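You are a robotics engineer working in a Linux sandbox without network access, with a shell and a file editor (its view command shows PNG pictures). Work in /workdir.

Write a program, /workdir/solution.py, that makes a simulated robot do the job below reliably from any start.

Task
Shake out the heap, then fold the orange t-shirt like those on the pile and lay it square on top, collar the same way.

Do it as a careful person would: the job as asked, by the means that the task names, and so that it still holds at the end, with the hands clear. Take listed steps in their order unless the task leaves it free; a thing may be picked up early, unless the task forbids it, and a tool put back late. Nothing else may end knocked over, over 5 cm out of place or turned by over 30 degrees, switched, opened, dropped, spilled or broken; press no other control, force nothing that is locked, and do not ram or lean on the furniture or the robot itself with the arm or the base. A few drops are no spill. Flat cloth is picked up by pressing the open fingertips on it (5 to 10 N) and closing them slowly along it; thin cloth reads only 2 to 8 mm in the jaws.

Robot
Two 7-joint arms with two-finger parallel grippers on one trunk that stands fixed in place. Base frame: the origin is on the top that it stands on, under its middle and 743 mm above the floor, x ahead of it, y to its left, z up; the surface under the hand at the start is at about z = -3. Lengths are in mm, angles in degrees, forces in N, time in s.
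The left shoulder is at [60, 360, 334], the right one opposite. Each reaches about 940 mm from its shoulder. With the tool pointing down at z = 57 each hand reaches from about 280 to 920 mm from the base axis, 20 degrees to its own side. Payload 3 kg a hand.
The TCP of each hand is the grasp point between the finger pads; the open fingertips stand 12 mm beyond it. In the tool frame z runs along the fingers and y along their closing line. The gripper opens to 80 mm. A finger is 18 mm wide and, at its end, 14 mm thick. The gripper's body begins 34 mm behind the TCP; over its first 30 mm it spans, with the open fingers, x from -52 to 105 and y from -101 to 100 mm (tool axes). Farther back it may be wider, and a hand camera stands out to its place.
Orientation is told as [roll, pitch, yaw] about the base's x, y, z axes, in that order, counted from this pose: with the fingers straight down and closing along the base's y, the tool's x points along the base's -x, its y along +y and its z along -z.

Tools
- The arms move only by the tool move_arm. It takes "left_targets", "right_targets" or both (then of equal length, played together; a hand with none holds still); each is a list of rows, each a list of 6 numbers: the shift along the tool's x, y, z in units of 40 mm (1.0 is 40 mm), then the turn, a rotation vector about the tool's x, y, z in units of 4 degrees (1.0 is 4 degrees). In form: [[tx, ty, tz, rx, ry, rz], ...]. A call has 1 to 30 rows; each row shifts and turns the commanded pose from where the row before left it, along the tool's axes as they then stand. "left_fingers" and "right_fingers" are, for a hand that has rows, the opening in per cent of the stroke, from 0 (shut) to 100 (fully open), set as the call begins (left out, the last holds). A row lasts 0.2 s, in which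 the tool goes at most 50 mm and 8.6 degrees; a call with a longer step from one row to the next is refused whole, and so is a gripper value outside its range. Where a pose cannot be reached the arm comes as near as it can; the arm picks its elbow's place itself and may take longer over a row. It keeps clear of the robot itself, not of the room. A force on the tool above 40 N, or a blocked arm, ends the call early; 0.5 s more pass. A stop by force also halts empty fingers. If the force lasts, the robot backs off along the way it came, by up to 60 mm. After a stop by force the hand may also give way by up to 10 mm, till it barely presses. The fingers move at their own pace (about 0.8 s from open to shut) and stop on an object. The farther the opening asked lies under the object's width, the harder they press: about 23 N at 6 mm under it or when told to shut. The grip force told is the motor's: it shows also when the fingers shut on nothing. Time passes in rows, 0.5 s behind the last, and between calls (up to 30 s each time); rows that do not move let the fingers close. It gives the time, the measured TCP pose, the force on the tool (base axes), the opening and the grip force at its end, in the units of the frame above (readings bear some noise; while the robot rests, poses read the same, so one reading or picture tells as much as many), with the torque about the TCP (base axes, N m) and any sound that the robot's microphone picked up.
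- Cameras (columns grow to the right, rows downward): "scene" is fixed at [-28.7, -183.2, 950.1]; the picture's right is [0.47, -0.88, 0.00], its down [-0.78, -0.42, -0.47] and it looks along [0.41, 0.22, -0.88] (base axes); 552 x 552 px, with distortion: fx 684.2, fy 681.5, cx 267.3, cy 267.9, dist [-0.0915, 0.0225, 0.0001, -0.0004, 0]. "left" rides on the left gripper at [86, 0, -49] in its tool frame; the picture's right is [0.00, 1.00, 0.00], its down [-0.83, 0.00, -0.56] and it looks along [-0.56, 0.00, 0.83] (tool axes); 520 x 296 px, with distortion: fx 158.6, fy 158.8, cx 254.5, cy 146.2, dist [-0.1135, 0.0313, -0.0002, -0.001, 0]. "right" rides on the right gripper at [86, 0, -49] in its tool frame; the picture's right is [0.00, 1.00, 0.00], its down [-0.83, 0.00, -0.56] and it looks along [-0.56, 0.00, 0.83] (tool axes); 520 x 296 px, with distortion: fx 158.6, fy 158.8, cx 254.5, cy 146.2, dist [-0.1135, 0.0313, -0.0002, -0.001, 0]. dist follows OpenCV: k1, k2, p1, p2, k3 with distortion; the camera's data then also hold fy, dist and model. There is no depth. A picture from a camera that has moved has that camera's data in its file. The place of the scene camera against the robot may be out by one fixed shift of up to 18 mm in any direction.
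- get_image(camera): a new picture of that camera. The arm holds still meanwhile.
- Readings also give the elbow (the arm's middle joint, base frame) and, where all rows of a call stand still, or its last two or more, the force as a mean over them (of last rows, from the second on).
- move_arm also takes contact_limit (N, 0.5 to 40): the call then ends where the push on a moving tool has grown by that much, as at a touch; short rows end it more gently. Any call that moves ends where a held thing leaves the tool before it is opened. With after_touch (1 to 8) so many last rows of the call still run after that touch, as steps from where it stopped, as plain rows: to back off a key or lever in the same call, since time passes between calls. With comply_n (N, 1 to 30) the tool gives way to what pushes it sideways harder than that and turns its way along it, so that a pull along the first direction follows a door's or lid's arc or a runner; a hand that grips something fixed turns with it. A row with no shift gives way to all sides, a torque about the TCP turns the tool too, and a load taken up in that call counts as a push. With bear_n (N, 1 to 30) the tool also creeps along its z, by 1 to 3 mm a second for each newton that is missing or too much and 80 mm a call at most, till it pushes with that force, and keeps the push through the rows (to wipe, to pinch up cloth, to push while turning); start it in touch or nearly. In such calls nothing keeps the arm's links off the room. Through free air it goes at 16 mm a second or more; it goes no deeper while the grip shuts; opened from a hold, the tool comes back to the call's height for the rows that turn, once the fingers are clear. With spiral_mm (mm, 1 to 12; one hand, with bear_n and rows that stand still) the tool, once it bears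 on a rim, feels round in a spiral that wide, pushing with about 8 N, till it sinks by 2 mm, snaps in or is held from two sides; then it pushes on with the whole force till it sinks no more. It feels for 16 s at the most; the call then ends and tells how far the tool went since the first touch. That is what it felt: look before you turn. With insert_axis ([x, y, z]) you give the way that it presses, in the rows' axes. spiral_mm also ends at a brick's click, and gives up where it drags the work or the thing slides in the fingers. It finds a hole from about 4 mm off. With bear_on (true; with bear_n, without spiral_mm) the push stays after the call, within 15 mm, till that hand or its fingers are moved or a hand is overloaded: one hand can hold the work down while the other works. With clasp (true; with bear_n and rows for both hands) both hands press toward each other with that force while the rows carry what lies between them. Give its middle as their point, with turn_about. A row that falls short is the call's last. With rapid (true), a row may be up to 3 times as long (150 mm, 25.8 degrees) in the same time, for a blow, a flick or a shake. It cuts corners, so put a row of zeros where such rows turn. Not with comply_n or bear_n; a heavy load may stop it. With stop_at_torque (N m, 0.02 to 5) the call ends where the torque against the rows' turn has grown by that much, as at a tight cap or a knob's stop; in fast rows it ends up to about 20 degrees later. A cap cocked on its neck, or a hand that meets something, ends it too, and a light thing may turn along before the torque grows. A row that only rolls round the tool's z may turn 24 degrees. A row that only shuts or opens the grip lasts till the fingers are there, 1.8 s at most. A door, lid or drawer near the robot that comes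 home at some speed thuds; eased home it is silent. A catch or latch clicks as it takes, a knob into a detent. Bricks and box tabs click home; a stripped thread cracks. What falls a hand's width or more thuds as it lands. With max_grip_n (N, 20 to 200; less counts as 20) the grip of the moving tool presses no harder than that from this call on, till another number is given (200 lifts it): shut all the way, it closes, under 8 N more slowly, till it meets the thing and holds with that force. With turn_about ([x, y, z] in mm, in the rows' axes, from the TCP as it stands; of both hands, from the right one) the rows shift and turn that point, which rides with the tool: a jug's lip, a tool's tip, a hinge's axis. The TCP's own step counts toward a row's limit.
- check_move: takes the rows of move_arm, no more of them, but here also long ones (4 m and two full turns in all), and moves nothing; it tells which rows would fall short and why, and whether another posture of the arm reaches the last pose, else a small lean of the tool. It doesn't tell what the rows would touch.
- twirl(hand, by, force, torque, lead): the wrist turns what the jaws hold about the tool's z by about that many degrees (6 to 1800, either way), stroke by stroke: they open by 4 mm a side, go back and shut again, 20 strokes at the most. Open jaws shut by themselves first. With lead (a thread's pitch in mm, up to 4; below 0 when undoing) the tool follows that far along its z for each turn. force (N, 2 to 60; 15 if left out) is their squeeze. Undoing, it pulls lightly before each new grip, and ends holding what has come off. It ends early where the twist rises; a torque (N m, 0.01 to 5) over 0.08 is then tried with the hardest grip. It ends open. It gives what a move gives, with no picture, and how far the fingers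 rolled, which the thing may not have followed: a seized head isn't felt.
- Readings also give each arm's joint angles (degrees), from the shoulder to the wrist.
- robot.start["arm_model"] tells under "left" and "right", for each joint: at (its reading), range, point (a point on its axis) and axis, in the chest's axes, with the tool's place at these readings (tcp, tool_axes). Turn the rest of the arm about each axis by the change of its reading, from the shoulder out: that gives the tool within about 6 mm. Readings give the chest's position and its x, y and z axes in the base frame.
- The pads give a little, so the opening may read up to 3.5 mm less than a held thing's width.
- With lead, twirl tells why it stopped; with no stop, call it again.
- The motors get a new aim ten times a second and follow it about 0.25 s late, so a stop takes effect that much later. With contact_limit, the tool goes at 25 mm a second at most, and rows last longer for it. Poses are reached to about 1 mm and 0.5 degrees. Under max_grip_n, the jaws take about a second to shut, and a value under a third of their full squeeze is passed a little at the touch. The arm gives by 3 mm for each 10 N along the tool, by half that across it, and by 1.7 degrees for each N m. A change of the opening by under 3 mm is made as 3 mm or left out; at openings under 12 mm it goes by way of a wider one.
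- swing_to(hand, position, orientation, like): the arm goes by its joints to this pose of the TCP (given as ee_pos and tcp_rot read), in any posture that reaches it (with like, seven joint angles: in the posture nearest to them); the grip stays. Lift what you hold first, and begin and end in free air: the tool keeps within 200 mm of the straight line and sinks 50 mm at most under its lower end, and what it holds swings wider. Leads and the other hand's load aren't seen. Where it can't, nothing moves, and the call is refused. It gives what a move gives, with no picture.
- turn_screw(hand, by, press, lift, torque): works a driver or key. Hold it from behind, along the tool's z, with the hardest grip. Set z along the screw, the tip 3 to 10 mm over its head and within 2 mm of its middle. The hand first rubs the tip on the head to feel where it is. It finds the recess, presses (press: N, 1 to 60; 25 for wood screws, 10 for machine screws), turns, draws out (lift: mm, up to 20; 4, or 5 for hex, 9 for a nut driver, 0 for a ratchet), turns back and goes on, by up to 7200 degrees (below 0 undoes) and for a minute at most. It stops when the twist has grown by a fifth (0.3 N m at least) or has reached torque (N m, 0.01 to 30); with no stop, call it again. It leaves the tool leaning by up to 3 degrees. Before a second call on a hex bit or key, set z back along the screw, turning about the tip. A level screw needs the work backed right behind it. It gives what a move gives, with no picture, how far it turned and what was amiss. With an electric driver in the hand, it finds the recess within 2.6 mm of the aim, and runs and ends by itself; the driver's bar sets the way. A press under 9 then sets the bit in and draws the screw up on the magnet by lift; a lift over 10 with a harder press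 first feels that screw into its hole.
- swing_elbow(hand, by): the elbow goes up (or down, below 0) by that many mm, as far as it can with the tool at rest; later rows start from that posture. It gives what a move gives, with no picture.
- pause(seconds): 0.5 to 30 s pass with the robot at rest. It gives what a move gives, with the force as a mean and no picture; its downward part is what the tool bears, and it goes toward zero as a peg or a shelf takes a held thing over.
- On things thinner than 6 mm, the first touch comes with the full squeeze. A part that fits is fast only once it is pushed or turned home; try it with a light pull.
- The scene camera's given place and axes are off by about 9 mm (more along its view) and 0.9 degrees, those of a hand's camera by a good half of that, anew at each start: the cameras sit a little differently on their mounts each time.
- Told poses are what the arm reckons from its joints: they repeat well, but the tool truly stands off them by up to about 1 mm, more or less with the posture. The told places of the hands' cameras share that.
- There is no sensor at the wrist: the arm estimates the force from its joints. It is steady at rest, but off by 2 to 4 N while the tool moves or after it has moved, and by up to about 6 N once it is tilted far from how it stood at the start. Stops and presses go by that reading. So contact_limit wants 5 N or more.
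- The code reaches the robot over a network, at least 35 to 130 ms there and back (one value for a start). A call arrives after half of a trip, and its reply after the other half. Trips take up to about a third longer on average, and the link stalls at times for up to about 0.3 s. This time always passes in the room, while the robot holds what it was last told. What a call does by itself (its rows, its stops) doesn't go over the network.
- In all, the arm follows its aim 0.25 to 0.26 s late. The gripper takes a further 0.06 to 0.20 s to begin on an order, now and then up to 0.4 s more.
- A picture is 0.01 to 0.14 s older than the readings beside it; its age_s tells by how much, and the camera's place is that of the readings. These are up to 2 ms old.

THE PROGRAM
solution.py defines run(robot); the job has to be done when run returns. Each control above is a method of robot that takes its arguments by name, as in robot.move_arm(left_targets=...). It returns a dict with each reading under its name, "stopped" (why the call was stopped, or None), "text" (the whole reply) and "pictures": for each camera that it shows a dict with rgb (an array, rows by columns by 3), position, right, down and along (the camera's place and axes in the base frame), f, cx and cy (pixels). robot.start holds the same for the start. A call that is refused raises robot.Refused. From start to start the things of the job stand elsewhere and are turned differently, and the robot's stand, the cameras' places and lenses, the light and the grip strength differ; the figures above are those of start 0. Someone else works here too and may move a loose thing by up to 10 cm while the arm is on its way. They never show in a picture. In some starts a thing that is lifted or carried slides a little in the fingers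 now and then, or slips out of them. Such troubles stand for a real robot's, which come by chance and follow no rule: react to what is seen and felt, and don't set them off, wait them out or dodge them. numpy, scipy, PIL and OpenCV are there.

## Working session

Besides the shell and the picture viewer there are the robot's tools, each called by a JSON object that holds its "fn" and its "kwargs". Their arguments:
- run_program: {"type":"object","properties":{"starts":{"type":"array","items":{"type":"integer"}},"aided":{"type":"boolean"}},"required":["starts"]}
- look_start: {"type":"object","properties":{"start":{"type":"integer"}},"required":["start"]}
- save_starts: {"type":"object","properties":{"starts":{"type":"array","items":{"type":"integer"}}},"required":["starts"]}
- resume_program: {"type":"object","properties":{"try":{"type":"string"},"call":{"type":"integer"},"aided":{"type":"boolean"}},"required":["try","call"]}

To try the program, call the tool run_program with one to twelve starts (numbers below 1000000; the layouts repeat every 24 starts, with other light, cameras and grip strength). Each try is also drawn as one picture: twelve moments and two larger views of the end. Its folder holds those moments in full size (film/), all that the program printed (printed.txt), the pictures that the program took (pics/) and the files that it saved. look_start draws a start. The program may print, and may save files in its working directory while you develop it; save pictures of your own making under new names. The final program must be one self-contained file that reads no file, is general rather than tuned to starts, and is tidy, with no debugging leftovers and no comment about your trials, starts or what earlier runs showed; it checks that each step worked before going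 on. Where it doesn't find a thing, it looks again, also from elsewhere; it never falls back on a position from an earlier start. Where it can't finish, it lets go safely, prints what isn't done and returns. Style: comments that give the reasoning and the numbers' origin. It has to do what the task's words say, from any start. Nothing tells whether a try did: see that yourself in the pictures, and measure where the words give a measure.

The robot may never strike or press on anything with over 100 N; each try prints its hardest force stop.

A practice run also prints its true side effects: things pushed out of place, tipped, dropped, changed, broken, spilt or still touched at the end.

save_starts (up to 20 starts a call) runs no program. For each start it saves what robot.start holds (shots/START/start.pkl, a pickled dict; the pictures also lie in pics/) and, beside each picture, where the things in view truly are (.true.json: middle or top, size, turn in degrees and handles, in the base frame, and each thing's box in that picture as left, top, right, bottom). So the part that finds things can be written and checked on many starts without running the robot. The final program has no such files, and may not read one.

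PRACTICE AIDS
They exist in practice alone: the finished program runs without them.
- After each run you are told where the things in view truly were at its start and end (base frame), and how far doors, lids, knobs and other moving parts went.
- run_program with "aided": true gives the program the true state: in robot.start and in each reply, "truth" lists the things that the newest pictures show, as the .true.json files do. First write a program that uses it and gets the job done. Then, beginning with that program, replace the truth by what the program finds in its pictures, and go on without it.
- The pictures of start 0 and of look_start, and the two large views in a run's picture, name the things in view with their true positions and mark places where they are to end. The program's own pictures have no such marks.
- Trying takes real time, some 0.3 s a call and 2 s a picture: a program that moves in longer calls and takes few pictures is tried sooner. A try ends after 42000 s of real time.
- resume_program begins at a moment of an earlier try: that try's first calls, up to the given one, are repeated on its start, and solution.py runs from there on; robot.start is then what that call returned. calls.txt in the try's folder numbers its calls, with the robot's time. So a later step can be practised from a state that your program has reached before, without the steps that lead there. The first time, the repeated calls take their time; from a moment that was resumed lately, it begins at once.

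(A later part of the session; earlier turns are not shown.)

```bash
cd /workdir && cat > /tmp/p1.py <<'EOF'
import sys; sys.path.insert(0,'/workdir/dev')
from ed import *
# ---- arms
sub(A,'''def tool_axes(poses):''','''def divided(ways, counts):
    """The ways with each leg divided into so many steps."""
    marks = np.concatenate([[0], *(leg + np.arange(1, n + 1) / n for leg, n in enumerate(np.ceil(counts)))])
    return {hand: along_way(way, marks) for hand, way in ways.items()}


def tool_axes(poses):''')
between(A,'''    def in_steps(self''','''    def can_follow''','''    def in_steps(self, ways, speeds=None):
        """A pose for each row, going straight from pose to pose; without speeds, 30 at most."""
        ways = {hand: np.vstack([self.pose(hand), way]) for hand, way in ways.items()}
        for way in ways.values():
            way[0, 3] = way[1, 3] + wrap(way[0, 3] - way[1, 3])
        legs = np.diff(list(ways.values()), axis=1)
        times = np.maximum(norm(legs[..., :3]) / (speeds or BRISK), norm(legs[..., 3:]) / TURN_RATE).max(0) + 1e-6
        return part(divided(ways, times / ROW_TIME if speeds else times / times.sum() * (30 - len(times))), slice(1, None))

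    def follow(self, ways, speeds=BRISK, opening=None, **options):
        """Go through the ways' poses, all hands in step, with a speed for each leg or for all."""
        ways, setbacks = self.in_steps(ways, speeds), 0
        while not (stop := self.play({hand: self.rows(hand, way[:30]) for hand, way in ways.items()}, opening, **options)):
            off = np.max([norm(way[:, :3] - self.pose(hand)[:3]) for hand, way in ways.items()], axis=0)
            if off[:30][-1] > 20:
                if (setbacks := setbacks + 1) > 2:
                    raise Trouble("a hand fell short of its aim")
                log('SETBACK', self.reading.get('text', '').split('reach')[-1][:200])
                self.raise_elbows(ways)
                ways = self.in_steps(part(ways, slice(min(off[:30].argmin() + 2, len(off) - 1), None)), np.min(speeds))
            elif len(off) > 30:
                ways = part(ways, slice(29 if off[29] > 2 else 30, None))
            else:
                break
        return stop

    def thread(self, ways, count, speed):
        """Go through the first poses of tight ways, raising the elbows whenever the rest is out of reach."""
        for k in range(count):
            if not self.can_follow(part(ways, slice(k, None))):
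                self.raise_elbows(ways)
                if not self.can_follow(part(ways, k)):
                    raise Trouble("the arms are in each other's way")
            self.follow(part(ways, k), speed)

''')
sub(A,'''BRISK, CALM, GENTLE, CREEP = 235, 150, 80, 8      # speeds in mm/s
''','''BRISK, CALM, GENTLE, CREEP = 235, 150, 80, 8      # speeds in mm/s
TURN_RATE = 30                    # degrees a second
''')
sub(A,'''ROW_TIME = 0.2
''','''BEHIND = {hand: pose((-100, 225 * SIDE[hand]), 480, -135 * SIDE[hand]) for hand in HANDS}
ROW_TIME = 0.2
''')
between(A,'''            stops[hand] = np.array([*ends''','''            if norm(self.pose(hand) - stops''','''            stops[hand] = np.array([*ends, *(swung_aside(hand, end) for end in ends), PARKED[hand], IN_GAP[hand], BEHIND[hand]])
        # A state is 7 times the left hand's stop plus the right one's: they go from 0 to 8.
        costs = (np.einsum("acb,bd->abcd", swing_costs("left", stops), np.eye(7))
                 + np.einsum("bda,ac->abcd", swing_costs("right", stops), np.eye(7))).reshape(49, 49)
        state, refusals = 0, 0
        while state != 8:
            following = csgraph.dijkstra(costs.T.copy(), indices=8, return_predecessors=True)[1][state]
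            hand, stop = ("left", following // 7) if following % 7 == state % 7 else ("right", following % 7)
''')
sub(A,"[0][2] - 4:","[0][2] - 8:")

# ---- vision
sub(V,'''    return Frame.at(place) if fit.fun < -0.65 else None
''','''    seen = np.isfinite(fused(views, Frame.at(place).to_base(local), z)).mean()
    near = norm(place[:2] - guess.origin) < reach + 20 and abs(place[2] - guess.angle) < 50
    return Frame.at(place) if fit.fun < -0.65 and seen > 0.8 and near else None
''')
sub(S,'''        depth = self.grid.depth_in(self.inked)
        return angle_of(self.grid.xy[depth > 0.7 * depth.max()].mean(0) - self.grid.xy[self.inked].mean(0))''','''        inked = self.inked & (self.depth > min(25, self.depth[self.inked].max() - 1))      # grey at the rim is the robot
        depth = self.grid.depth_in(inked)
        return angle_of(self.grid.xy[depth > 0.7 * depth.max()].mean(0) - self.grid.xy[inked].mean(0))''')

# ---- plans
sub(P,"np.interp(span, (0, 1, 170, 270), (0, -13, -13, 0))","np.interp(span, (0, 1, 120, 270), (0, -20, -20, 0))")
sub(A,"((-14, 25), (-roll, roll))","((np.minimum(way[..., 4], -14), 25), (-roll, roll))")
sub(P,'''        ways = {hand: along_way(way, np.arange(3 * way.shape[1] - 2) / 3) for hand, way in ways.items()}
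''','''        ways = divided(ways, 1 + norm(np.diff(plain[0, :, :4], axis=0)) / 60)
''')
between(P,'''OVER_PILE = 5''','''SPREAD = 97''','''OVER_PILE = 6                     # the pose of a carry's way at which the packet hangs by the pile
GAP = np.array([[250, 140], [20, 180]])       # the way between the mast and an arm
GRIP = 65
''')
between(P,'''    *detour, swerve, lift''','''    arc = short''','''    *detours, lift, short, bend, height = numbers
''')
between(P,'''    middles = np.vstack([frame.to_base(folded_edge''','''    far = np.argmax''','''    middles = np.vstack([frame.to_base(folded_edge([0], x)) for frame, steps in ((packet, lifting), (goal, laying)) for x, _ in steps])
    detours, turn = np.reshape(detours, (2, 3)), wrap(goal.angle - packet.angle)
    behind_mast = room.pile.origin[0] < 0 < packet.origin[0]
    via = GAP * (1, np.sign(room.pile.origin[1])) if behind_mast else along_way(middles[3:5], (1 / 3, 2 / 3))
    middles = np.insert(middles, 4, via + detours[:, :2], axis=0)
    angles = packet.angle + 180 + np.array([0] * 4 + [*turn * np.array([1, 2]) / 3 + detours[:, 2]] + [turn] * 6)
    spans = 2 * GRIP + 5 * (np.arange(len(angles)) > 1)        # the hands part to keep the edge taut
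    holds = hold(abreast(middles, angles, spans), [*lifting[:, 1], top + lift / 2, top + lift, *laying[:, 1]], angles,
                 [-EDGE_TILT, -5] + [0] * 7 + [-5, -15, -15])
''')
sub(P,"abreast(middles[[3, 4, 5, 7]], angles[[3, 4, 5, 7]], PILE_SIZE[1])","abreast(middles[3:-3], angles[3:-3], PILE_SIZE[1])")
sub(P,"ndimage.zoom(sides, (4, 2, 1)","ndimage.zoom(sides, (3, 2, 1)")
sub(P,'''np.array([*detour, 2 * swerve, lift]) / 60,
                                 [short / 8, bend / 25, height / 6]])''','''detours.ravel() / 60,
                                 [lift / 60, short / 12, bend / 25, height / 5]])''')
sub(P,'''        numbers = [(0, -300, 300), (0, -300, 300), (0, -80, 80), (120 if height else 10, 0, 200), (short, 0, 180),
                   (0, -50, 50), (height, 0, 85)]''','''        numbers = [(0, -300, 300), (0, -300, 300), (0, -80, 80)] * 2 + [
            (120 if height else 10, 0, 200), (short, 0, 180), (0, -50, 50), (height, 0, 85)]''')

# ---- job
sub(J,"if pile and misplacement(pile, self.room.pile) > least_shift:\n            self.room = Room(self.table, pile)","if moved := pile and norm(pile.origin - self.room.pile.origin) > least_shift:\n            self.room = Room(self.table, pile)\n        return moved")
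sub(J,'''"""Follow the pile if someone has moved it."""''','''"""Follow the pile if someone has moved it; tells whether that is so."""''')
sub(J,'''            self.check_pile(self.views, 30)
''','''            if self.check_pile(self.views, 30):
                self.survey()
''')
between(J,'''    def approach(self''','''    def press(self''','''    def approach(self, plan):
        """Bring the hands over the start of a plan; gives its ways at the table's true height."""
        if least(clearances(plan)) < -25 or not all(map(self.room.keeps_off, plan.values())):
            raise Trouble("there is no room for the hands")
        ways = {hand: raised(way, self.table_z) for hand, way in plan.items()}
        above = {hand: raised(way[:1], 110) for hand, way in ways.items()}
        # Hands that will be close swing in wider apart; one that goes under the other arm comes from the side.
        middle = np.mean(list(above.values()), axis=0)
        apart = {hand: at + 35 * unit((at - middle) * LEVEL) for hand, at in above.items()}
        close = clearances(above)[-1].min() < 70 and least(clearances(apart)) > min(least(clearances(above)), 5)
        for goals in (apart if close else above, {hand: swung_aside(hand, at[0]) for hand, at in above.items()}):
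            with contextlib.suppress(Trouble):
                self.arms.travel(goals)
                if goals is not above:
                    self.arms.thread(above, 1, CALM)
                return ways
        raise Trouble("the hands can't get there")

    def get_ready(self, plans, least_score=-150):
        """Bring the hands over the start of the best plan that the arms can carry through."""
        for (score, plan), wanted in itertools.product(ranked(plans, least_score)[:10], (AMPLE / 2, 1.5 * AMPLE)):
            with contextlib.suppress(Trouble):
                if self.arms.can_follow(ways := self.approach(eased(self.room, lambda _: (plan, []), wanted=wanted)[1])):
                    log('READY', round(score), list(ways), why(self.room, ways))
                    return ways

    def rehearse(self, plans):
        """Like get_ready, but the empty hands first try the high part of each way: no check foretells it all."""
        for score, plan in plans:
            with contextlib.suppress(Trouble):
                ways = self.approach(plan)
                if self.arms.can_follow(part(ways, slice(3))):
                    try:
                        self.arms.thread(part(ways, slice(2, None)), len(ways["left"]) - 4, CALM)
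                        in_reach = self.arms.can_follow(part(ways, slice(-2, None)))
                    finally:
                        self.retrace(ways, 3, -3)
                    if in_reach:
                        log('READY', round(score), list(ways), why(self.room, ways))
                        return self.approach(plan)

    def retrace(self, ways, first, last):
        """Go back along the ways to a pose, from where the hands are but from none beyond last."""
        apart = sum(norm(way[:last + 1, :3] - self.arms.pose(hand)[:3]) for hand, way in ways.items())
        poses = range(max(apart.argmin(), first), first - 1, -1)
        with contextlib.suppress(Trouble):
            self.arms.thread(part(ways, poses), len(poses), CALM)

''')
between(J,'''    def release(self''','''    def let_go''','''    def release(self, ways, opening):
        """Open the fingers on the step to the ways' last poses, and draw them out of the cloth."""
        ways = {hand: along_way(way[-2:], (0.25, 1, 1)) for hand, way in ways.items()}
        for way in ways.values():
            way[:, 2] += tip_depth(way, opening) - FINGERTIP
            way[-1, :3] -= 45 * tool_axes(way[-1])[:, 2]
        self.arms.follow(ways, (20, 60, CALM), opening)

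''')
EOF
python3 /tmp/p1.py && grep -n "def carry" -A26 src/50_job.py | head -5
```

```text
412:    def carry(self, packet, least_score):
413-        """Carry the packet to the pile with both hands; gives its new frame, or None if they can't."""
414-        for more_room in (0, 20, 40):
415-            plans = carry_plans(self.room, packet, AMPLE / 2 + more_room, least_score - 3 * more_room)
416-            if (ways := self.get_ready(plans, rehearsed=True)) or not plans:
```

```bash
cd /workdir && cat > /tmp/p2.py <<'EOF'
import sys; sys.path.insert(0,'/workdir/dev')
from ed import *
between(J,'''    def check_pile(self''','''    def look(self''','''    def pile_in(self, views):
        return find_print(views, self.table_z + PILE_HEIGHT, self.room.pile)

    def moved_pile(self, views):
        """The pile's new frame, if the views show that someone has moved it."""
        if (pile := self.pile_in(views)) and norm(pile.origin - self.room.pile.origin) > 22:
            return pile

    def locate_pile(self):
        spot = self.room.pile.origin
        if not (pile := self.pile_in(self.view_closely(spot)) or self.pile_in(self.scan(spot))):
            raise Trouble("the pile's top can't be seen")
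        log('pile', self.room.pile.offset_of(pile))
        self.room = Room(self.table, pile)

''')
sub(J,'''            if self.check_pile(self.views, 30):
                self.survey()
''','''            if self.moved_pile(self.views):
                self.locate_pile()
''')
sub(J,"self.table_z + PILE_HEIGHT, pile, 110):","self.table_z + PILE_HEIGHT, pile):")
sub(V,"def find_print(views, z, guess, reach):","def find_print(views, z, guess, reach=110):")
sub(J,"        self.check_pile(self.view_closely(self.room.pile.origin), 0)\n","        self.locate_pile()\n")
between(J,'''        for more_room in (0, 20, 40):''','''    def pull(self''','''        for more_room in (0, 20, 40):
            plans = carry_plans(self.room, packet, AMPLE / 2 + more_room, least_score - 3 * more_room)
            if (ways := self.rehearse(plans)) or not plans:
                break
        if not ways:
            return None
        if not self.pinch(ways, END_BITE + BESIDE, 20):
            raise Trouble("a pinch caught no cloth")
        self.bear(part(ways, slice(1, 4)), CALM)
        self.arms.thread(part(ways, slice(4, None)), OVER_PILE - 3, CALM)
        if pile := self.moved_pile([View(self.picture(hand), self.cameras[hand]) for hand in HANDS]):
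            moved, self.room = pile.moved(*self.room.pile.offset_of(Frame((0, 0), 0))), Room(self.table, pile)
            ways = {hand: in_places(way, np.append(moved.origin, wrap(moved.angle))) for hand, way in ways.items()}
        self.arms.thread(part(ways, slice(OVER_PILE + 1, None)), 2, GENTLE)
        self.route = {}           # most of the packet lies by now; if a hand falls short, the rest is dropped
        with self.attempt("Laying the folded shirt"):
            self.arms.thread(part(ways, slice(-3, None)), 2, GENTLE)
            self.release(ways, 32)
        self.retrace(ways, 4, -4)       # the arms may be wound round the mast
        touching, halfway = np.mean([way[-5:-3, :2] for way in ways.values()], axis=0)
        return Frame(halfway, angle_of(touching - halfway)).moved((PILE_SIZE[0] / 2 - LAYING[1, 0], 0))

''')
EOF
python3 /tmp/p2.py && cat dev/build.sh && bash dev/build.sh && cat dev/t37.py && cat > dev/t45.py <<'EOF'
# carry plans on real packet places, checked with a pinv oracle
from fk import *
import sol,time,os
sol.log=lambda *a:None; sol.why=lambda *a:''
sol.GRIP=float(os.environ.get('G',65))
LIM={h:np.array(M[h]['range']) for h in HANDS}
def ik(h,g): return step(h,np.array(posture(h,g)),g,8)
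def room_of(Q):
    S={h:real_shape(h,q) for h,q in Q.items()}
    r={'arms':gap(S['left'],S['right'])}
    for h in HANDS:
        r['mast'+h[0]]=gap(S[h],(MAST_BALLS[:,:3],MAST_BALLS[:,3])); j=np.minimum(Q[h]-LIM[h][:,0],LIM[h][:,1]-Q[h]); r['J%d'%(j.argmin()+1)+h[0]]=4*j.min()
    return min((round(float(v)),k) for k,v in r.items())
def go(Q,ways,a,b):
    w=part(ways,slice(a,b+1)); w=divided(w,np.maximum(norm(np.diff(w['left'][:,:3],axis=0))/30,2)); worst=(99,''); Q=dict(Q)
    for k in range(1,len(w['left'])):
        for h in HANDS: Q[h]=step(h,Q[h],w[h][k],2)
        worst=min(worst,room_of(Q))
    return Q,worst
def lift(h,q,g):
    t=ik(h,g); s=abs(swivel(h,fk(h,q)[0])); return q if s<14 else step(h,t+(q-t)*14/s,g,6)
def trial(ways):
    Q={h:ik(h,ways[h][1]) for h in HANDS}; free=go(Q,ways,1,99)[1]; worst=(99,'')
    for k in range(1,len(ways['left'])-1):
        if go(Q,ways,k,99)[1][0]<0: Q={h:lift(h,Q[h],ways[h][k]) for h in HANDS}
        Q,w=go(Q,ways,k,k+1); worst=min(worst,(*w,k+1))
    return free,worst
def case(d):
    for f in sorted(glob.glob(d+'/look*.pkl')):
        D=pickle.load(open(f,'rb')); t=D['truth'].get('shirt')
        if t:
            q=np.array(t['corners'])[:,:2]; m=q.mean(0)
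            if 135<norm(q-m).min() and norm(q-m).max()<175 and t['top_z']<48 and int(f[-6:-4])>4: break
    else: return d+' none'
    room=Room(Frame(*D['table']),Frame(*D['pile'])); packet=Frame(m,angle_of(np.array(t['neck'][:2])-m)); T=time.time()
    P=carry_plans(room,packet,15,-70); n=int(d.split('start')[1]); o=f'{d[-12:]} L{n%24} {np.int32(packet.place)} {np.int32(room.pile.place)} {time.time()-T:.0f}s'
    for s,w in P[:2]:
        e=room.pile.to_local(np.mean([x[-2,:2] for x in w.values()],0))
        o+=f'\n    {s:.0f} short {e[0]+104:.0f} h {max(x[-2,2] for x in w.values())-ON_PILE:.0f} tilt {max(abs(x[:,4:]).max() for x in w.values()):.0f} model {least(clearances(w)):.0f} {trial(w)}'
    return o
if __name__=='__main__':
    from multiprocessing import Pool
    for r in Pool(2).imap(case,[d for p in sys.argv[1:] for d in sorted(glob.glob('/workdir/runs/'+p))]): print(r)
EOF
cd dev && export OMP_NUM_THREADS=1 OPENBLAS_NUM_THREADS=1 && time python3 t45.py '043*' '042*'
```

```text
#!/bin/bash
# build.sh [devhook.py]: joins the parts into solution.py
cd /workdir; cat src/[0-9]*.py > dev/sol.py; cat dev/sol.py "$@" > solution.py; python3 -m py_compile solution.py
import sys,time; sys.path.insert(0,'/workdir/dev')
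from show import *
from multiprocessing import Pool
size=int(os.environ.get('S',200))
def one(a):
    s,k=a.split(':'); al=sorted(glob.glob(f'runs/{sys.argv[1]}_start{s}/look*.pkl')); f=al[int(k)-(int(k)>0)]
    d=loadlook(f); V=d['V']; P=d['pile']; t=d['truth'].get('shirt'); q=np.array(t['corners'])[:,:2] if t else np.array([np.mean([v.position[:2] for v in V],0)])
    c=find_packet(V,d['table'],d['z'],P,q.mean(0))[0]
    g=Grid(P.to_local(q.mean(0))*(.6 if norm(q.mean(0)-P.origin)<250 else 1),180,360/size); xy=P.to_base(g.xy); h=c.grid.sample(DBG['height'],xy)
    hm=cv2.applyColorMap(np.uint8(np.clip(h/100,0,1)*255),cv2.COLORMAP_TURBO); hm[c.grid.sample(DBG['cloth']*1.,xy)<.5]//=4
    ms=[rgbmap(v,xy,h+DBG['bias']+d['z']) for v in V]; w=np.array([np.exp(-norm(xy-v.position[:2])/25)*np.isfinite(m[...,0]) for v,m in zip(V,ms)])[...,None]
    im=np.ascontiguousarray(np.uint8((np.nan_to_num(ms)*w).sum(0)/(w.sum(0)+1e-12))[...,::-1])
    px=lambda p:np.int32(g.index(P.to_local(p))[:,::-1]*16)
    for m in (hm,im):
        cv2.polylines(m,[px(P.to_base(box(-122,122,-107,107)))],True,(90,90,90),1,cv2.LINE_AA,4)
        for p in px(q): cv2.circle(m,tuple((p//16).tolist()),2,(255,0,255),-1)
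    cv2.polylines(hm,[px(c.edge)],True,(255,255,255),1,cv2.LINE_AA,4)
    return np.vstack([im[::-1,::-1],hm[::-1,::-1]][:int(os.environ.get("N",2))]),s+':'+f[-6:-4]
r=Pool(2).map(one,sys.argv[2:])
n=int(os.environ.get('C',7)); ims=[np.ascontiguousarray(x[0]) for x in r]
for im,x in zip(ims,r): cv2.putText(im,x[1],(3,12),0,.4,(255,255,255),1)
while len(ims)%n and len(ims)>n: ims.append(ims[0]*0)
cv2.imwrite('view/a.jpg',np.vstack([np.hstack(ims[i:i+n]) for i in range(0,len(ims),n)]),[1,90])
043_start341 L5 [551 -63 -45] [-209  -65  322] 20s
    -16 short 151 h 38 tilt 54 model 11 ((-59, 'J2r'), (-5, 'J7r', 11))
    -21 short 148 h 46 tilt 52 model 10 ((-354, 'J2r'), (-115, 'J2r', 5))
043_start343 L7 [414 112  55] [ 433 -474   66] 22s
    -6 short 55 h 16 tilt 31 model 14 ((-309, 'J1l'), (-4350, 'J3l', 11))
    -6 short 53 h 16 tilt 31 model 14 ((-302, 'J1l'), (-217, 'J1l', 6))
043_start347 L11 [419 225 113] [-188  -76  289] 23s
043_start351 L15 [498 -58 -54] [-257  -54  326] 21s
    -18 short 149 h 36 tilt 65 model 12 ((12, 'mastl'), (12, 'mastl', 9))
    -21 short 153 h 33 tilt 68 model 9 ((6, 'J2r'), (6, 'J2r', 7))
043_start352 L16 [605  90 -65] [-226 -213  305] 37s
    -45 short 48 h 41 tilt 69 model -18 ((-131, 'J2r'), (-27, 'mastl', 11))
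    -56 short 32 h 44 tilt 98 model -14 ((-261, 'J2r'), (-10884, 'J5r', 9))
/workdir/runs/043_start357 none
/workdir/runs/043_start360 none
/workdir/runs/043_start361 none
/workdir/runs/043_start369 none
/workdir/runs/043_start374 none
043_start378 L18 [471 -57 -69] [ 12 -49 253] 16s
    -37 short 36 h 41 tilt 55 model -12 ((-33, 'J7r'), (-24, 'arms', 8))
    -62 short 1 h 0 tilt 35 model -26 ((-43, 'arms'), (-34, 'arms', 9))
043_start382 L22 [ 349  -67 -122] [-182 -154  345] 21s
    -25 short 54 h 72 tilt 65 model 8 ((-15, 'J7r'), (-15, 'J7r', 2))
    -26 short 55 h 70 tilt 66 model 7 ((-10, 'arms'), (-10, 'arms', 2))
/workdir/runs/042_start145 none
/workdir/runs/042_start162 none
042_start170 L2 [ 584 -148 -138] [447 352 211] 2s
    -4 short 15 h 7 tilt 30 model 15 ((21, 'J4l'), (21, 'J4l', 7))
/workdir/runs/042_start179 none
042_start192 L0 [ 539 -127  -26] [382 284 167] 0s
042_start211 L19 [ 441 -244  -87] [399 371 152] 0s
/workdir/runs/042_start231 none
042_start237 L21 [ 431 -265  -92] [299 407 205] 1s
    -6 short -0 h 3 tilt 36 model 14 ((-29, 'J2l'), (10, 'arms', 2))
/workdir/runs/042_start243 none
/workdir/runs/042_start263 none
042_start269 L5 [516 -37 -48] [-209  -65  321] 24s
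    -16 short 144 h 39 tilt 55 model 11 ((3, 'J2r'), (3, 'J2r', 8))
    -23 short 86 h 73 tilt 66 model 9 ((-314, 'J2r'), (-96, 'J2r', 5))
042_start274 L10 [474 -62 -75] [699 142 122] 20s/workdir/dev/sol.py:1460: RuntimeWarning: invalid value encountered in sqrt
  inward = spans[-1] - np.sqrt(spans[-1] ** 2 - behind ** 2 - above ** 2)
/workdir/dev/sol.py:1460: RuntimeWarning: invalid value encountered in sqrt
  inward = spans[-1] - np.sqrt(spans[-1] ** 2 - behind ** 2 - above ** 2)

real	1m50.724s
user	3m10.148s
sys	0m21.883s
```

```bash
cd /workdir && cat > /tmp/p3.py <<'EOF'
import sys; sys.path.insert(0,'/workdir/dev')
from ed import *
sub(P,'''    inward = spans[-1] - np.sqrt(spans[-1] ** 2 - behind ** 2 - above ** 2)
    inward[-1] = inward[-2]
''','''    inward = np.pad(spans[-1] - np.sqrt(spans[-1] ** 2 - behind[:-1] ** 2 - above[:-1] ** 2), (0, 1), "edge")
''')
sub(P,"((0, 0), (70, 0), (70, 80), (70, 160))","((0, 0), (45, 0), (45, 80), (45, 160))")
sub(P,"(height, 0, 85)]","(height, 0, GRIP)]")
EOF
python3 /tmp/p3.py && cat >> dev/simhook.py <<'EOF'
_carry=Job.carry
def _carry2(self,packet,ls):
    TR.append(('p',packet.place)); pickle.dump(TR,open('tr.pkl','wb')); return _carry(self,packet,ls)
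Job.carry=_carry2
find_print=lambda v,z,g:g.moved(RNG.normal(size=2)*2,RNG.normal()/2)
EOF
bash dev/build.sh; export OMP_NUM_THREADS=1 OPENBLAS_NUM_THREADS=1; (python3 dev/sim.py $(seq 0 23) > /tmp/sim65.txt 2>&1 &); sleep 570; cat /tmp/sim65.txt
```

```text
0 36s T28 E33 G36d fo25 fo24 sl-9 fo2 pu45 pu103
1 12s T35 E9 G4d fo7 sl-11 fo-8 sl-15 fo6 sl-79 _c-6
2 10s T40 E38 G37d fo28 fo8 sl-42 fo-3 _c-4 pu104
3 37s T35 E3 G18d fo17 sl12 fo20 sl-60 fo-12 _c-2 pu17
4 66s T22 E-19 G13d fo-1 fo-8 sl14 fo18 _c-8 pu104
5 58s T38 E35 G35d fo72 fo26 sl-25 fo16 _c-17 pu-7
6 17s T29 E-32 G-33d fo1 sl-20 fo-13 sl-21 fo-13 _c-3
7 48s T3 E22 G14d fo7 fo-10 sl4 fo13 _c-17 pu91 pu104 pu22
8 14s T17 E2 G-18d fo15 sl16 fo17 sl-38 fo-16 _c-4
9 44s T9 E-4 G6d fo9 sl16 sl15 fo21 sl-51 fo-13 _c-10 pu22
10 47s T37 E5 G16d fo8 fo-8 sl-76 sl-37 fo-11 _c-4 pu18
11 24s T40 E36 G-6s fo46 fo27 fo21 _c-15 pu-14
12 23s T18 E-9 G-52s fo-3 sl11 sl11 fo12 sl-21 fo-3 sl-54 _c-5 pu73
13 14s T25 E-6 G-5d fo13 sl2 fo11 sl-30 fo0 _c-5 pu23 pu44
14 26s T27 E22 G27d fo23 fo-7 sl16 fo27 _c-24 pu34 pu55
15 34s T38 E31 G25d fo76 fo37 sl-25 fo18 _c-17 pu-10 pu57
16 30s T39 E33 G38d fo39 fo-13 fo-8 _c-14
17 34s T40 E35 G39d fo44 fo-4 sl18 fo20 _c-30 pu33
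18 56s T40 E36 G-3d fo25 sl19 fo23 fo-8 _c-15 pu41
19 12s T27 E-8 G-8d fo19 sl-5 fo-3 sl-1 fo20 _c-1 pu104 pu99
20 12s T28 E14 G20d fo23 fo15 sl-4 fo9 sl-48 _c-1 pu104
21 12s T35 E38 G1d fo23 sl15 fo28 sl1 fo28 sl-45 _c-5 pu24
22 22s T37 E34 G38d fo45 fo6 fo-8 _c-24 pu12
23 27s T12 E24 G9d fo7 sl19 sl15 fo24 sl-33 fo-2 _c-7 pu-20
```

```bash
cd /workdir && python3 - <<'EOF'
import pickle,json,numpy as np
print(json.load(open('shots/5/pics/000_scene.true.json'))['things'][0]['top_z'])
P={n:[np.round(x[1]).tolist() for x in pickle.load(open(f'/tmp/f_start{n}/tr.pkl','rb')) if x[0]=='p'][-1] for n in range(24)}
open('dev/dry2.py','w').write('''
# ======== dev only: carries with empty hands, kept high over the heap
PLACES=%r
def _pinch(self,ways,o,t):
    self.route=dict(ways); self.arms.stay(HANDS,10); return True
Job.pinch=_pinch
Job.bear=lambda self,ways,s: self.arms.follow(part(ways,slice(1,None)),s)
def _work(self):
    self.survey(); R=np.random.default_rng(startno()); out=[]
    for k in range(3):
        packet=Frame.at(np.array(PLACES[startno()%%24])+(k>0)*R.normal(size=3)*(30,30,8)); log('CASE',k,packet.place); t=self.arms.reading['t']
        try:
            self.locate_pile(); g=self.carry(packet,-50)
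            log('CARRIED',g and self.room.pile.offset_of(g)); out.append((bool(g),round(self.arms.reading['t']-t)))
            if g and k==0:
                self.scan(g.origin)
                if misplacement(g,self.room.pile)>45: out.append(('drag',bool(self.get_ready(drag_plans(self.room,g)))))
        except Trouble as e:
            log('TROUBLE',e); out.append(str(e)[:50]); self.route={}; self.let_go()
    print(out)
Job.work=_work
''' % P); print(P)
EOF
bash dev/build.sh dev/hook.py dev/dry2.py
```

```text
102.0
{0: [565.0, -107.0, 35.0], 1: [234.0, 268.0, 180.0], 2: [367.0, -170.0, 577.0], 3: [363.0, 145.0, -226.0], 4: [443.0, -139.0, -50.0], 5: [637.0, 86.0, -39.0], 6: [267.0, 53.0, 477.0], 7: [352.0, -97.0, 166.0], 8: [221.0, -88.0, 168.0], 9: [203.0, -128.0, 511.0], 10: [271.0, 78.0, 119.0], 11: [501.0, -47.0, 308.0], 12: [283.0, 321.0, -220.0], 13: [365.0, 153.0, 107.0], 14: [475.0, -16.0, -74.0], 15: [634.0, 109.0, 327.0], 16: [491.0, -51.0, 317.0], 17: [486.0, -47.0, 311.0], 18: [424.0, -77.0, -82.0], 19: [451.0, 7.0, 88.0], 20: [475.0, -263.0, -189.0], 21: [430.0, -47.0, -156.0], 22: [507.0, -38.0, 319.0], 23: [467.0, 123.0, 396.0]}
```

```bash
cd /workdir && sed -i 's/raised(way\[:1\], 110)/raised(way[:1], 170)/' solution.py && grep -c "raised(way\[:1\], 170)" solution.py
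```

```text
1
```

{"fn": "run_program", "kwargs": {"starts": [5,11,14,15,16,17,18,22,1,10,9,7], "aided": true}}

```text
start 5: the program ran to its end; ended at 404 s after 278 calls; force stops 0; side effects: none; picture: runs/044_start5/film.png
truly, at the start (base frame, mm): orange t-shirt middle [223.0, 96.0, 33.0], its own corners (two of the hem, then the upper outer ends) [[202.0, 34.0, -1.0], [198.0, 104.0, -1.0], [296.0, 166.0, 1.0], [267.0, 92.0, -2.0]], the middle of its top edge [253.0, 88.0, 66.0], 17% lying open
truly, at the end (base frame, mm): orange t-shirt middle [223.0, 96.0, 33.0], its own corners (two of the hem, then the upper outer ends) [[202.0, 34.0, -1.0], [198.0, 104.0, -1.0], [296.0, 166.0, 1.0], [267.0, 92.0, -2.0]], the middle of its top edge [253.0, 88.0, 66.0], 17% lying open; folded orange t-shirt middle [-211.0, -65.0, 29.0], turned -128.0 degrees; folded orange t-shirt middle [-202.0, -74.0, 8.0], turned -131.0 degrees
Laying the folded shirt went wrong: a hand fell short of its aim
Laying the folded shirt went wrong: stopped in row 11 (left hand): the arm was blocked (arm near the other arm); the commanded pose is now the measured one
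[(True, 122), ('drag', True), (True, 116), (True, 118)]
The shirt is folded and lies on the pile.

start 11: the program ran to its end; ended at 400 s after 278 calls; force stops 0; side effects: none; picture: runs/044_start11/film.png
truly, at the start (base frame, mm): orange t-shirt middle [330.0, 77.0, 29.0], its own corners (two of the hem, then the upper outer ends) [[277.0, 39.0, -5.0], [314.0, 98.0, -5.0], [430.0, 91.0, -2.0], [363.0, 47.0, -6.0]], the middle of its top edge [349.0, 53.0, 62.0], 17% lying open
truly, at the end (base frame, mm): orange t-shirt middle [330.0, 77.0, 29.0], its own corners (two of the hem, then the upper outer ends) [[277.0, 39.0, -5.0], [314.0, 98.0, -5.0], [430.0, 91.0, -2.0], [363.0, 47.0, -6.0]], the middle of its top edge [349.0, 53.0, 62.0], 17% lying open
[(True, 108), (True, 115), (True, 133)]
The shirt is folded and lies on the pile.

start 14: the program ran to its end; ended at 426 s after 333 calls; force stops 0; side effects: none; picture: runs/044_start14/film.png
truly, at the start (base frame, mm): orange t-shirt middle [139.0, 68.0, 31.0], its own corners (two of the hem, then the upper outer ends) [[104.0, 14.0, -3.0], [117.0, 82.0, -3.0], [228.0, 117.0, 0.0], [181.0, 52.0, -4.0]], the middle of its top edge [166.0, 53.0, 64.0], 17% lying open
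truly, at the end (base frame, mm): orange t-shirt middle [139.0, 68.0, 31.0], its own corners (two of the hem, then the upper outer ends) [[104.0, 14.0, -3.0], [117.0, 82.0, -3.0], [228.0, 117.0, 0.0], [181.0, 52.0, -4.0]], the middle of its top edge [166.0, 53.0, 64.0], 17% lying open
[(True, 146), ('drag', True), (True, 102), (True, 131)]
The shirt is folded and lies on the pile.

start 15: the program ran to its end; ended at 386 s after 264 calls; force stops 0; side effects: none; picture: runs/044_start15/film.png
truly, at the start (base frame, mm): orange t-shirt middle [200.0, 131.0, 32.0], its own corners (two of the hem, then the upper outer ends) [[155.0, 84.0, -2.0], [180.0, 148.0, -2.0], [295.0, 163.0, 1.0], [238.0, 108.0, -2.0]], the middle of its top edge [223.0, 111.0, 65.0], 17% lying open
truly, at the end (base frame, mm): orange t-shirt middle [200.0, 131.0, 32.0], its own corners (two of the hem, then the upper outer ends) [[155.0, 84.0, -2.0], [180.0, 148.0, -2.0], [295.0, 163.0, 1.0], [238.0, 108.0, -2.0]], the middle of its top edge [223.0, 111.0, 65.0], 17% lying open
[(True, 108), ('drag', True), (True, 114), (True, 118)]
The shirt is folded and lies on the pile.

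start 16: the program ran to its end; ended at 356 s after 261 calls; force stops 0; side effects: none; picture: runs/044_start16/film.png
truly, at the start (base frame, mm): orange t-shirt middle [265.0, 100.0, 29.0], its own corners (two of the hem, then the upper outer ends) [[253.0, 36.0, -5.0], [239.0, 104.0, -5.0], [328.0, 179.0, -2.0], [309.0, 101.0, -5.0]], the middle of its top edge [296.0, 96.0, 62.0], 17% lying open
truly, at the end (base frame, mm): orange t-shirt middle [265.0, 100.0, 29.0], its own corners (two of the hem, then the upper outer ends) [[253.0, 36.0, -5.0], [239.0, 104.0, -5.0], [328.0, 179.0, -2.0], [309.0, 101.0, -5.0]], the middle of its top edge [296.0, 96.0, 62.0], 17% lying open
[(True, 103), (True, 107), (True, 108)]
The shirt is folded and lies on the pile.

start 17: the program ran to its end; ended at 412 s after 261 calls; force stops 2, the hardest at 45 N; side effects: none; picture: runs/044_start17/film.png
truly, at the start (base frame, mm): orange t-shirt middle [299.0, 53.0, 30.0], its own corners (two of the hem, then the upper outer ends) [[261.0, 1.0, -4.0], [277.0, 68.0, -4.0], [389.0, 99.0, -2.0], [340.0, 36.0, -5.0]], the middle of its top edge [325.0, 36.0, 63.0], 17% lying open
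truly, at the end (base frame, mm): orange t-shirt middle [299.0, 53.0, 30.0], its own corners (two of the hem, then the upper outer ends) [[261.0, 1.0, -4.0], [277.0, 68.0, -4.0], [389.0, 99.0, -2.0], [340.0, 36.0, -5.0]], the middle of its top edge [325.0, 36.0, 63.0], 17% lying open
[(True, 116), (True, 115), (True, 134)]
The shirt is folded and lies on the pile.

start 18: the program ran to its end; ended at 369 s after 263 calls; force stops 0; side effects: none; picture: runs/044_start18/film.png
truly, at the start (base frame, mm): orange t-shirt middle [296.0, 52.0, 31.0], its own corners (two of the hem, then the upper outer ends) [[289.0, -12.0, -3.0], [270.0, 54.0, -3.0], [352.0, 137.0, 0.0], [340.0, 58.0, -3.0]], the middle of its top edge [326.0, 51.0, 64.0], 17% lying open
truly, at the end (base frame, mm): orange t-shirt middle [296.0, 52.0, 31.0], its own corners (two of the hem, then the upper outer ends) [[289.0, -12.0, -3.0], [270.0, 54.0, -3.0], [352.0, 137.0, 0.0], [340.0, 58.0, -3.0]], the middle of its top edge [326.0, 51.0, 64.0], 17% lying open
[(True, 109), ('drag', True), (True, 103), (True, 110)]
The shirt is folded and lies on the pile.

start 22: the program ran to its end; ended at 359 s after 263 calls; force stops 0; side effects: none; picture: runs/044_start22/film.png
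truly, at the start (base frame, mm): orange t-shirt middle [214.0, 36.0, 31.0], its own corners (two of the hem, then the upper outer ends) [[211.0, -29.0, -3.0], [188.0, 37.0, -3.0], [266.0, 123.0, -1.0], [258.0, 44.0, -4.0]], the middle of its top edge [245.0, 36.0, 64.0], 17% lying open
truly, at the end (base frame, mm): orange t-shirt middle [214.0, 36.0, 31.0], its own corners (two of the hem, then the upper outer ends) [[211.0, -29.0, -3.0], [188.0, 37.0, -3.0], [266.0, 123.0, -1.0], [258.0, 44.0, -4.0]], the middle of its top edge [245.0, 36.0, 64.0], 17% lying open
[(True, 98), (True, 99), (True, 116)]
The shirt is folded and lies on the pile.

start 1: the program ran to its end; ended at 211 s after 201 calls; force stops 0; side effects: none; picture: runs/044_start1/film.png
truly, at the start (base frame, mm): orange t-shirt middle [239.0, -25.0, 31.0], its own corners (two of the hem, then the upper outer ends) [[269.0, 32.0, -3.0], [262.0, -37.0, -3.0], [155.0, -82.0, 0.0], [196.0, -14.0, -3.0]], the middle of its top edge [211.0, -12.0, 65.0], 17% lying open; folded orange t-shirt middle [597.0, 203.0, 27.0], turned 65.0 degrees; folded orange t-shirt middle [585.0, 210.0, 6.0], turned 63.0 degrees
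truly, at the end (base frame, mm): orange t-shirt middle [239.0, -25.0, 31.0], its own corners (two of the hem, then the upper outer ends) [[269.0, 32.0, -3.0], [262.0, -37.0, -3.0], [155.0, -82.0, 0.0], [196.0, -14.0, -3.0]], the middle of its top edge [211.0, -12.0, 65.0], 17% lying open; folded orange t-shirt middle [597.0, 203.0, 27.0], turned 65.0 degrees; folded orange t-shirt middle [585.0, 210.0, 6.0], turned 63.0 degrees
[(True, 76), (False, 3), (True, 92)]
The shirt is folded and lies on the pile.

start 10: the program ran to its end; ended at 277 s after 251 calls; force stops 0; side effects: none; picture: runs/044_start10/film.png
truly, at the start (base frame, mm): orange t-shirt middle [205.0, 128.0, 34.0], its own corners (two of the hem, then the upper outer ends) [[232.0, 187.0, 1.0], [228.0, 118.0, 0.0], [124.0, 67.0, 3.0], [161.0, 138.0, 0.0]], the middle of its top edge [176.0, 139.0, 68.0], 17% lying open; folded orange t-shirt middle [697.0, 143.0, 30.0], turned 33.0 degrees; folded orange t-shirt middle [701.0, 156.0, 9.0], turned 31.0 degrees
truly, at the end (base frame, mm): orange t-shirt middle [205.0, 128.0, 34.0], its own corners (two of the hem, then the upper outer ends) [[232.0, 187.0, 1.0], [228.0, 118.0, 0.0], [124.0, 67.0, 3.0], [161.0, 138.0, 0.0]], the middle of its top edge [176.0, 139.0, 68.0], 17% lying open; folded orange t-shirt middle [697.0, 143.0, 30.0], turned 33.0 degrees; folded orange t-shirt middle [701.0, 156.0, 9.0], turned 31.0 degrees
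[(True, 75), (True, 77), (True, 83)]
The shirt is folded and lies on the pile.

start 9: the program ran to its end; ended at 330 s after 273 calls; force stops 5, the hardest at 47 N; side effects: none; picture: runs/044_start9/film.png
truly, at the start (base frame, mm): orange t-shirt middle [162.0, -93.0, 30.0], its own corners (two of the hem, then the upper outer ends) [[152.0, -30.0, -4.0], [188.0, -89.0, -4.0], [130.0, -190.0, -2.0], [121.0, -110.0, -5.0]], the middle of its top edge [132.0, -100.0, 63.0], 17% lying open; folded orange t-shirt middle [338.0, 277.0, 26.0], turned 116.0 degrees; folded orange t-shirt middle [326.0, 279.0, 5.0], turned 114.0 degrees
truly, at the end (base frame, mm): orange t-shirt middle [162.0, -93.0, 30.0], its own corners (two of the hem, then the upper outer ends) [[152.0, -30.0, -4.0], [188.0, -89.0, -4.0], [130.0, -190.0, -2.0], [121.0, -110.0, -5.0]], the middle of its top edge [132.0, -100.0, 63.0], 17% lying open; folded orange t-shirt middle [338.0, 277.0, 26.0], turned 116.0 degrees; folded orange t-shirt middle [326.0, 279.0, 5.0], turned 114.0 degrees
[(True, 102), (True, 78), (True, 110)]
The shirt is folded and lies on the pile.

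start 7: the program ran to its end; ended at 330 s after 258 calls; force stops 0; side effects: none; picture: runs/044_start7/film.png
truly, at the start (base frame, mm): orange t-shirt middle [146.0, -155.0, 35.0], its own corners (two of the hem, then the upper outer ends) [[196.0, -195.0, 1.0], [130.0, -175.0, 1.0], [105.0, -62.0, 4.0], [165.0, -115.0, 1.0]], the middle of its top edge [163.0, -130.0, 69.0], 17% lying open; folded orange t-shirt middle [435.0, -476.0, 31.0], turned -23.0 degrees; folded orange t-shirt middle [443.0, -465.0, 10.0], turned -26.0 degrees
truly, at the end (base frame, mm): orange t-shirt middle [146.0, -155.0, 35.0], its own corners (two of the hem, then the upper outer ends) [[196.0, -195.0, 1.0], [130.0, -175.0, 1.0], [105.0, -62.0, 4.0], [165.0, -115.0, 1.0]], the middle of its top edge [163.0, -130.0, 69.0], 17% lying open; folded orange t-shirt middle [435.0, -476.0, 31.0], turned -23.0 degrees
[(True, 92), ('drag', True), (True, 95), (True, 100)]
The shirt is folded and lies on the pile.
```

```bash
cd /workdir; for s in 5 11 14 15 16 17 18 22 1 10 9 7; do echo "== $s: $(grep -E 'READY' runs/044_start$s/log.txt | awk '{printf $3" "}') | fails $(grep -c FAIL runs/044_start$s/log.txt) setb $(grep -c SETBACK runs/044_start$s/log.txt) elb $(grep -c ELBOW runs/044_start$s/log.txt) SW $(grep -c SWING runs/044_start$s/log.txt) $(grep CARRIED runs/044_start$s/log.txt | sed 's/.*(\[//; s/\]).*//' | tr '\n' ';')"; done; for s in 17 9; do grep -B2 -E "force" runs/044_start$s/log.txt | grep -v FAIL | cut -c1-330 | head -16; done
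```

```text
== 5: -17 8 -16 -18  | fails 4 setb 6 elb 9 SW 0 66.4,  2.5;111.6,   3.5;90.5,  2.6;
== 11: -15 -15 -15  | fails 1 setb 3 elb 9 SW 0 21.8, -0.1;46.4,  1.7;45.6,  1.8;
== 14: -32 41 -27 -29  | fails 1 setb 3 elb 9 SW 0 112.1,   7.3;122.3,   6. ;137. ,   3.6;
== 15: -16 -9 -17 -17  | fails 0 setb 0 elb 0 SW 0 128.2,   5.1;127.9,   5.2;127.2,   5.3;
== 16: -14 -14 -14  | fails 0 setb 0 elb 0 SW 0  4.5, -0.7; 0.3, -0. ; 0.2, -0. ;
== 17: -18 -21 -21  | fails 2 setb 0 elb 0 SW 0 30.6,  5.9;31.8,  5.8;30.5,  5.5;
== 18: -15 53 -14 -14  | fails 0 setb 0 elb 0 SW 0 40.3,  3.6;41.7,  7.2;39.8,  5.5;
== 22: -24 -24 -23  | fails 0 setb 0 elb 0 SW 0 25.6,  5.1;25.3,  5. ;23.9,  4.8;
== 1: -6 -8  | fails 0 setb 0 elb 0 SW 0 0., 0.;[93s] CARRIED None;0., 0.;
== 10: -4 -4 -4  | fails 0 setb 0 elb 0 SW 0  4.4, -0. ;6.2, 0. ; 4.7, -0. ;
== 9: -10 -7 -9  | fails 5 setb 0 elb 4 SW 12 0., 0.;0., 0.;0., 0.;
== 7: -18 91 -18 -18  | fails 0 setb 0 elb 0 SW 0 147.3,  -1.6;144.5,  -2.2;154.4,   0. ;
[362s] t=232.1 retrace>thread 11 None   r:[-37.4, -199.8, 331.8, 214.3, -0.4, 16.7] F[-1.4, 1.4, -5.1] w80.0 J[ 90 -65  25 162] l:[79.6, -131.2, 334.9, -146.4, -17.1, -1.3] F[2.8, -2.5, 2.4] w32.0 J[ 48 -15  32 133]
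[363s] t=234.5 retrace>thread 8 None   r:[194.8, -181.9, 327.2, 225.5, -3.2, 6.6] F[-20.6, 22.7, -0.5] w80.0 J[ 74 -63 -13 165] l:[306.1, -97.3, 325.2, -136.2, -17.4, -1.9] F[20.3, -21.0, -0.3] w32.0 J[ 36  -5  19 126]
[364s] t=235.8 retrace>thread 8 None  stopped in row 3 (left hand): the force on the tool passed its limit at 44 N (the readings r:[235.9, -182.8, 322.1, 227.6, -0.6, 7.2] F[-0.3, 1.5, -2.6] w80.0 J[ 71 -61 -18 165] l:[346.0, -98.3, 325.3, -135.2, -16.5, -2.9] F[1.4, 1.6, -0.2] w32.0 J[ 35   0  17 120]
--
[501s] t=364.8 retrace>thread 11 None   r:[-39.1, -203.1, 330.8, 214.1, -1.1, 17.2] F[-5.1, 4.0, -8.5] w80.0 J[ 91 -65  24 162] l:[79.9, -132.4, 338.0, -145.3, -17.3, 1.0] F[6.1, -5.0, 7.1] w32.0 J[ 54 -15  27 135]
[502s] t=367.1 retrace>thread 8 None   r:[194.1, -182.4, 328.8, 225.0, -3.2, 7.5] F[-23.6, 21.9, -7.2] w80.0 J[ 75 -64 -14 165] l:[306.7, -97.0, 330.1, -136.7, -17.5, -1.0] F[21.5, -22.3, 6.2] w32.0 J[ 42  -5  13 126]
[503s] t=368.5 retrace>thread 9 None  stopped in row 3 (left hand): the force on the tool passed its limit at 45 N (the readings r:[234.4, -178.3, 324.7, 226.3, -1.6, 7.3] F[-0.6, 0.5, -2.1] w80.0 J[ 73 -59 -19 164] l:[345.9, -94.1, 329.6, -136.0, -17.2, -2.2] F[0.8, -0.6, 0.2] w32.0 J[ 40  -1  12 121]
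[144s] t=71.7 retrace>thread 5 None   l:[279.3, 325.7, 193.9, 110.8, -0.5, 25.2] F[-4.9, 9.2, 9.0] w80.0 J[ 10 -32  -9 169] r:[341.5, 198.3, 188.2, 114.7, -19.7, 0.1] F[7.0, -9.4, -8.9] w80.0 J[ 50  19  11 118]
[145s] t=73.2 retrace>thread 4 None   l:[205.9, 287.1, 271.5, 105.1, 3.5, 34.3] F[-11.4, 27.9, 14.1] w80.0 J[  0 -51   6 169] r:[267.3, 160.7, 268.0, 114.8, -19.6, -0.1] F[13.4, -27.1, -12.1] w80.0 J[ 53   1  12 130]
[146s] t=74.3 retrace>thread 2 None  stopped in row 2 (left hand): the force on the tool passed its limit at 47 N (the readings l:[206.8, 288.5, 286.4, 105.5, 5.1, 32.2] F[-0.3, -0.8, 0.1] w80.0 J[ -1 -55   6 168] r:[265.9, 162.4, 286.9, 115.3, -20.4, -0.2] F[0.8, -0.7, -2.5] w80.0 J[ 53   0  12 129]
--
[175s] t=117.5 retrace>thread 7 None   l:[278.9, 325.4, 193.9, 111.3, -1.0, 25.9] F[-5.6, 9.6, 6.3] w32.5 J[-15 -32  19 168] r:[342.2, 197.2, 188.6, 114.7, -19.7, 0.1] F[6.6, -10.9, -8.1] w32.2 J[ 53  19   8 118]
[177s] t=119.2 retrace>thread 4 None   l:[205.6, 288.3, 271.7, 105.0, 3.3, 34.7] F[-12.1, 28.1, 8.7] w32.5 J[ -7 -52  14 168] r:[266.8, 161.6, 269.5, 115.0, -19.9, -0.1] F[13.2, -26.0, -10.2] w32.2 J[ 56   1   9 130]
[177s] t=120.2 retrace>thread 2 None  stopped in row 2 (left hand): the force on the tool passed its limit at 43 N (the readings l:[205.8, 288.5, 284.1, 105.5, 4.8, 32.3] F[-0.8, 0.0, 0.7] w32.5 J[ -7 -55  13 168] r:[265.3, 162.2, 285.5, 115.4, -20.6, -0.4] F[0.7, 1.0, -1.6] w32.2 J[ 56   0   9 130]
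--
[258s] t=184.1 retrace>thread 5 None   l:[279.8, 325.4, 194.1, 109.5, 0.4, 26.1] F[-2.9, 8.3, 8.0] w80.0 J[-14 -32  18 168] r:[341.0, 199.2, 188.1, 115.1, -20.5, 0.0] F[3.9, -6.5, -6.6] w32.2 J[ 56  19   5 118]
[259s] t=185.6 retrace>thread 4 None   l:[206.0, 288.5, 272.5, 104.3, 3.3, 33.8] F[-7.9, 23.4, 13.7] w80.0 J[ -7 -52  14 168] r:[266.4, 160.8, 268.1, 115.4, -19.4, 0.1] F[9.9, -22.6, -14.6] w32.2 J[ 59   1   6 130]
[260s] t=187.0 retrace>thread 3 None  stopped in row 3 (left hand): the force on the tool passed its limit at 43 N (the readings l:[207.6, 288.4, 304.6, 106.4, 6.7, 26.0] F[0.5, -0.9, 0.7] w80.0 J[ -7 -63  11 168] r:[262.2, 164.1, 309.5, 116.7, -20.4, -1.4] F[0.5, 0.7, -1.6] w32.2 J[ 59  -2   6 128]
--
[280s] t=217.2 retrace>thread 7 None   l:[278.5, 325.9, 192.3, 109.9, 0.4, 25.9] F[-3.8, 8.2, 5.6] w32.2 J[-16 -32  20 169] r:[340.5, 198.3, 189.1, 115.7, -20.0, -0.1] F[4.1, -6.8, -6.6] w32.2 J[ 55  19   6 118]
[281s] t=218.7 retrace>thread 4 None   l:[206.0, 289.5, 272.0, 104.3, 3.1, 34.3] F[-9.3, 27.3, 7.9] w32.2 J[ -8 -52  15 168] r:[266.7, 162.0, 269.0, 114.9, -20.0, -0.2] F[7.2, -27.0, -10.6] w32.2 J[ 58   1   7 130]
[282s] t=220.0 retrace>thread 3 None  stopped in row 3 (right hand): the force on the tool passed its limit at 46 N (the reading l:[206.4, 288.1, 301.1, 107.3, 6.6, 26.9] F[0.8, 0.0, 1.3] w32.2 J[ -9 -63  13 168] r:[262.6, 164.7, 307.8, 116.8, -20.8, -1.8] F[0.2, 2.0, -0.4] w32.2 J[ 58  -2   7 129]
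--
```

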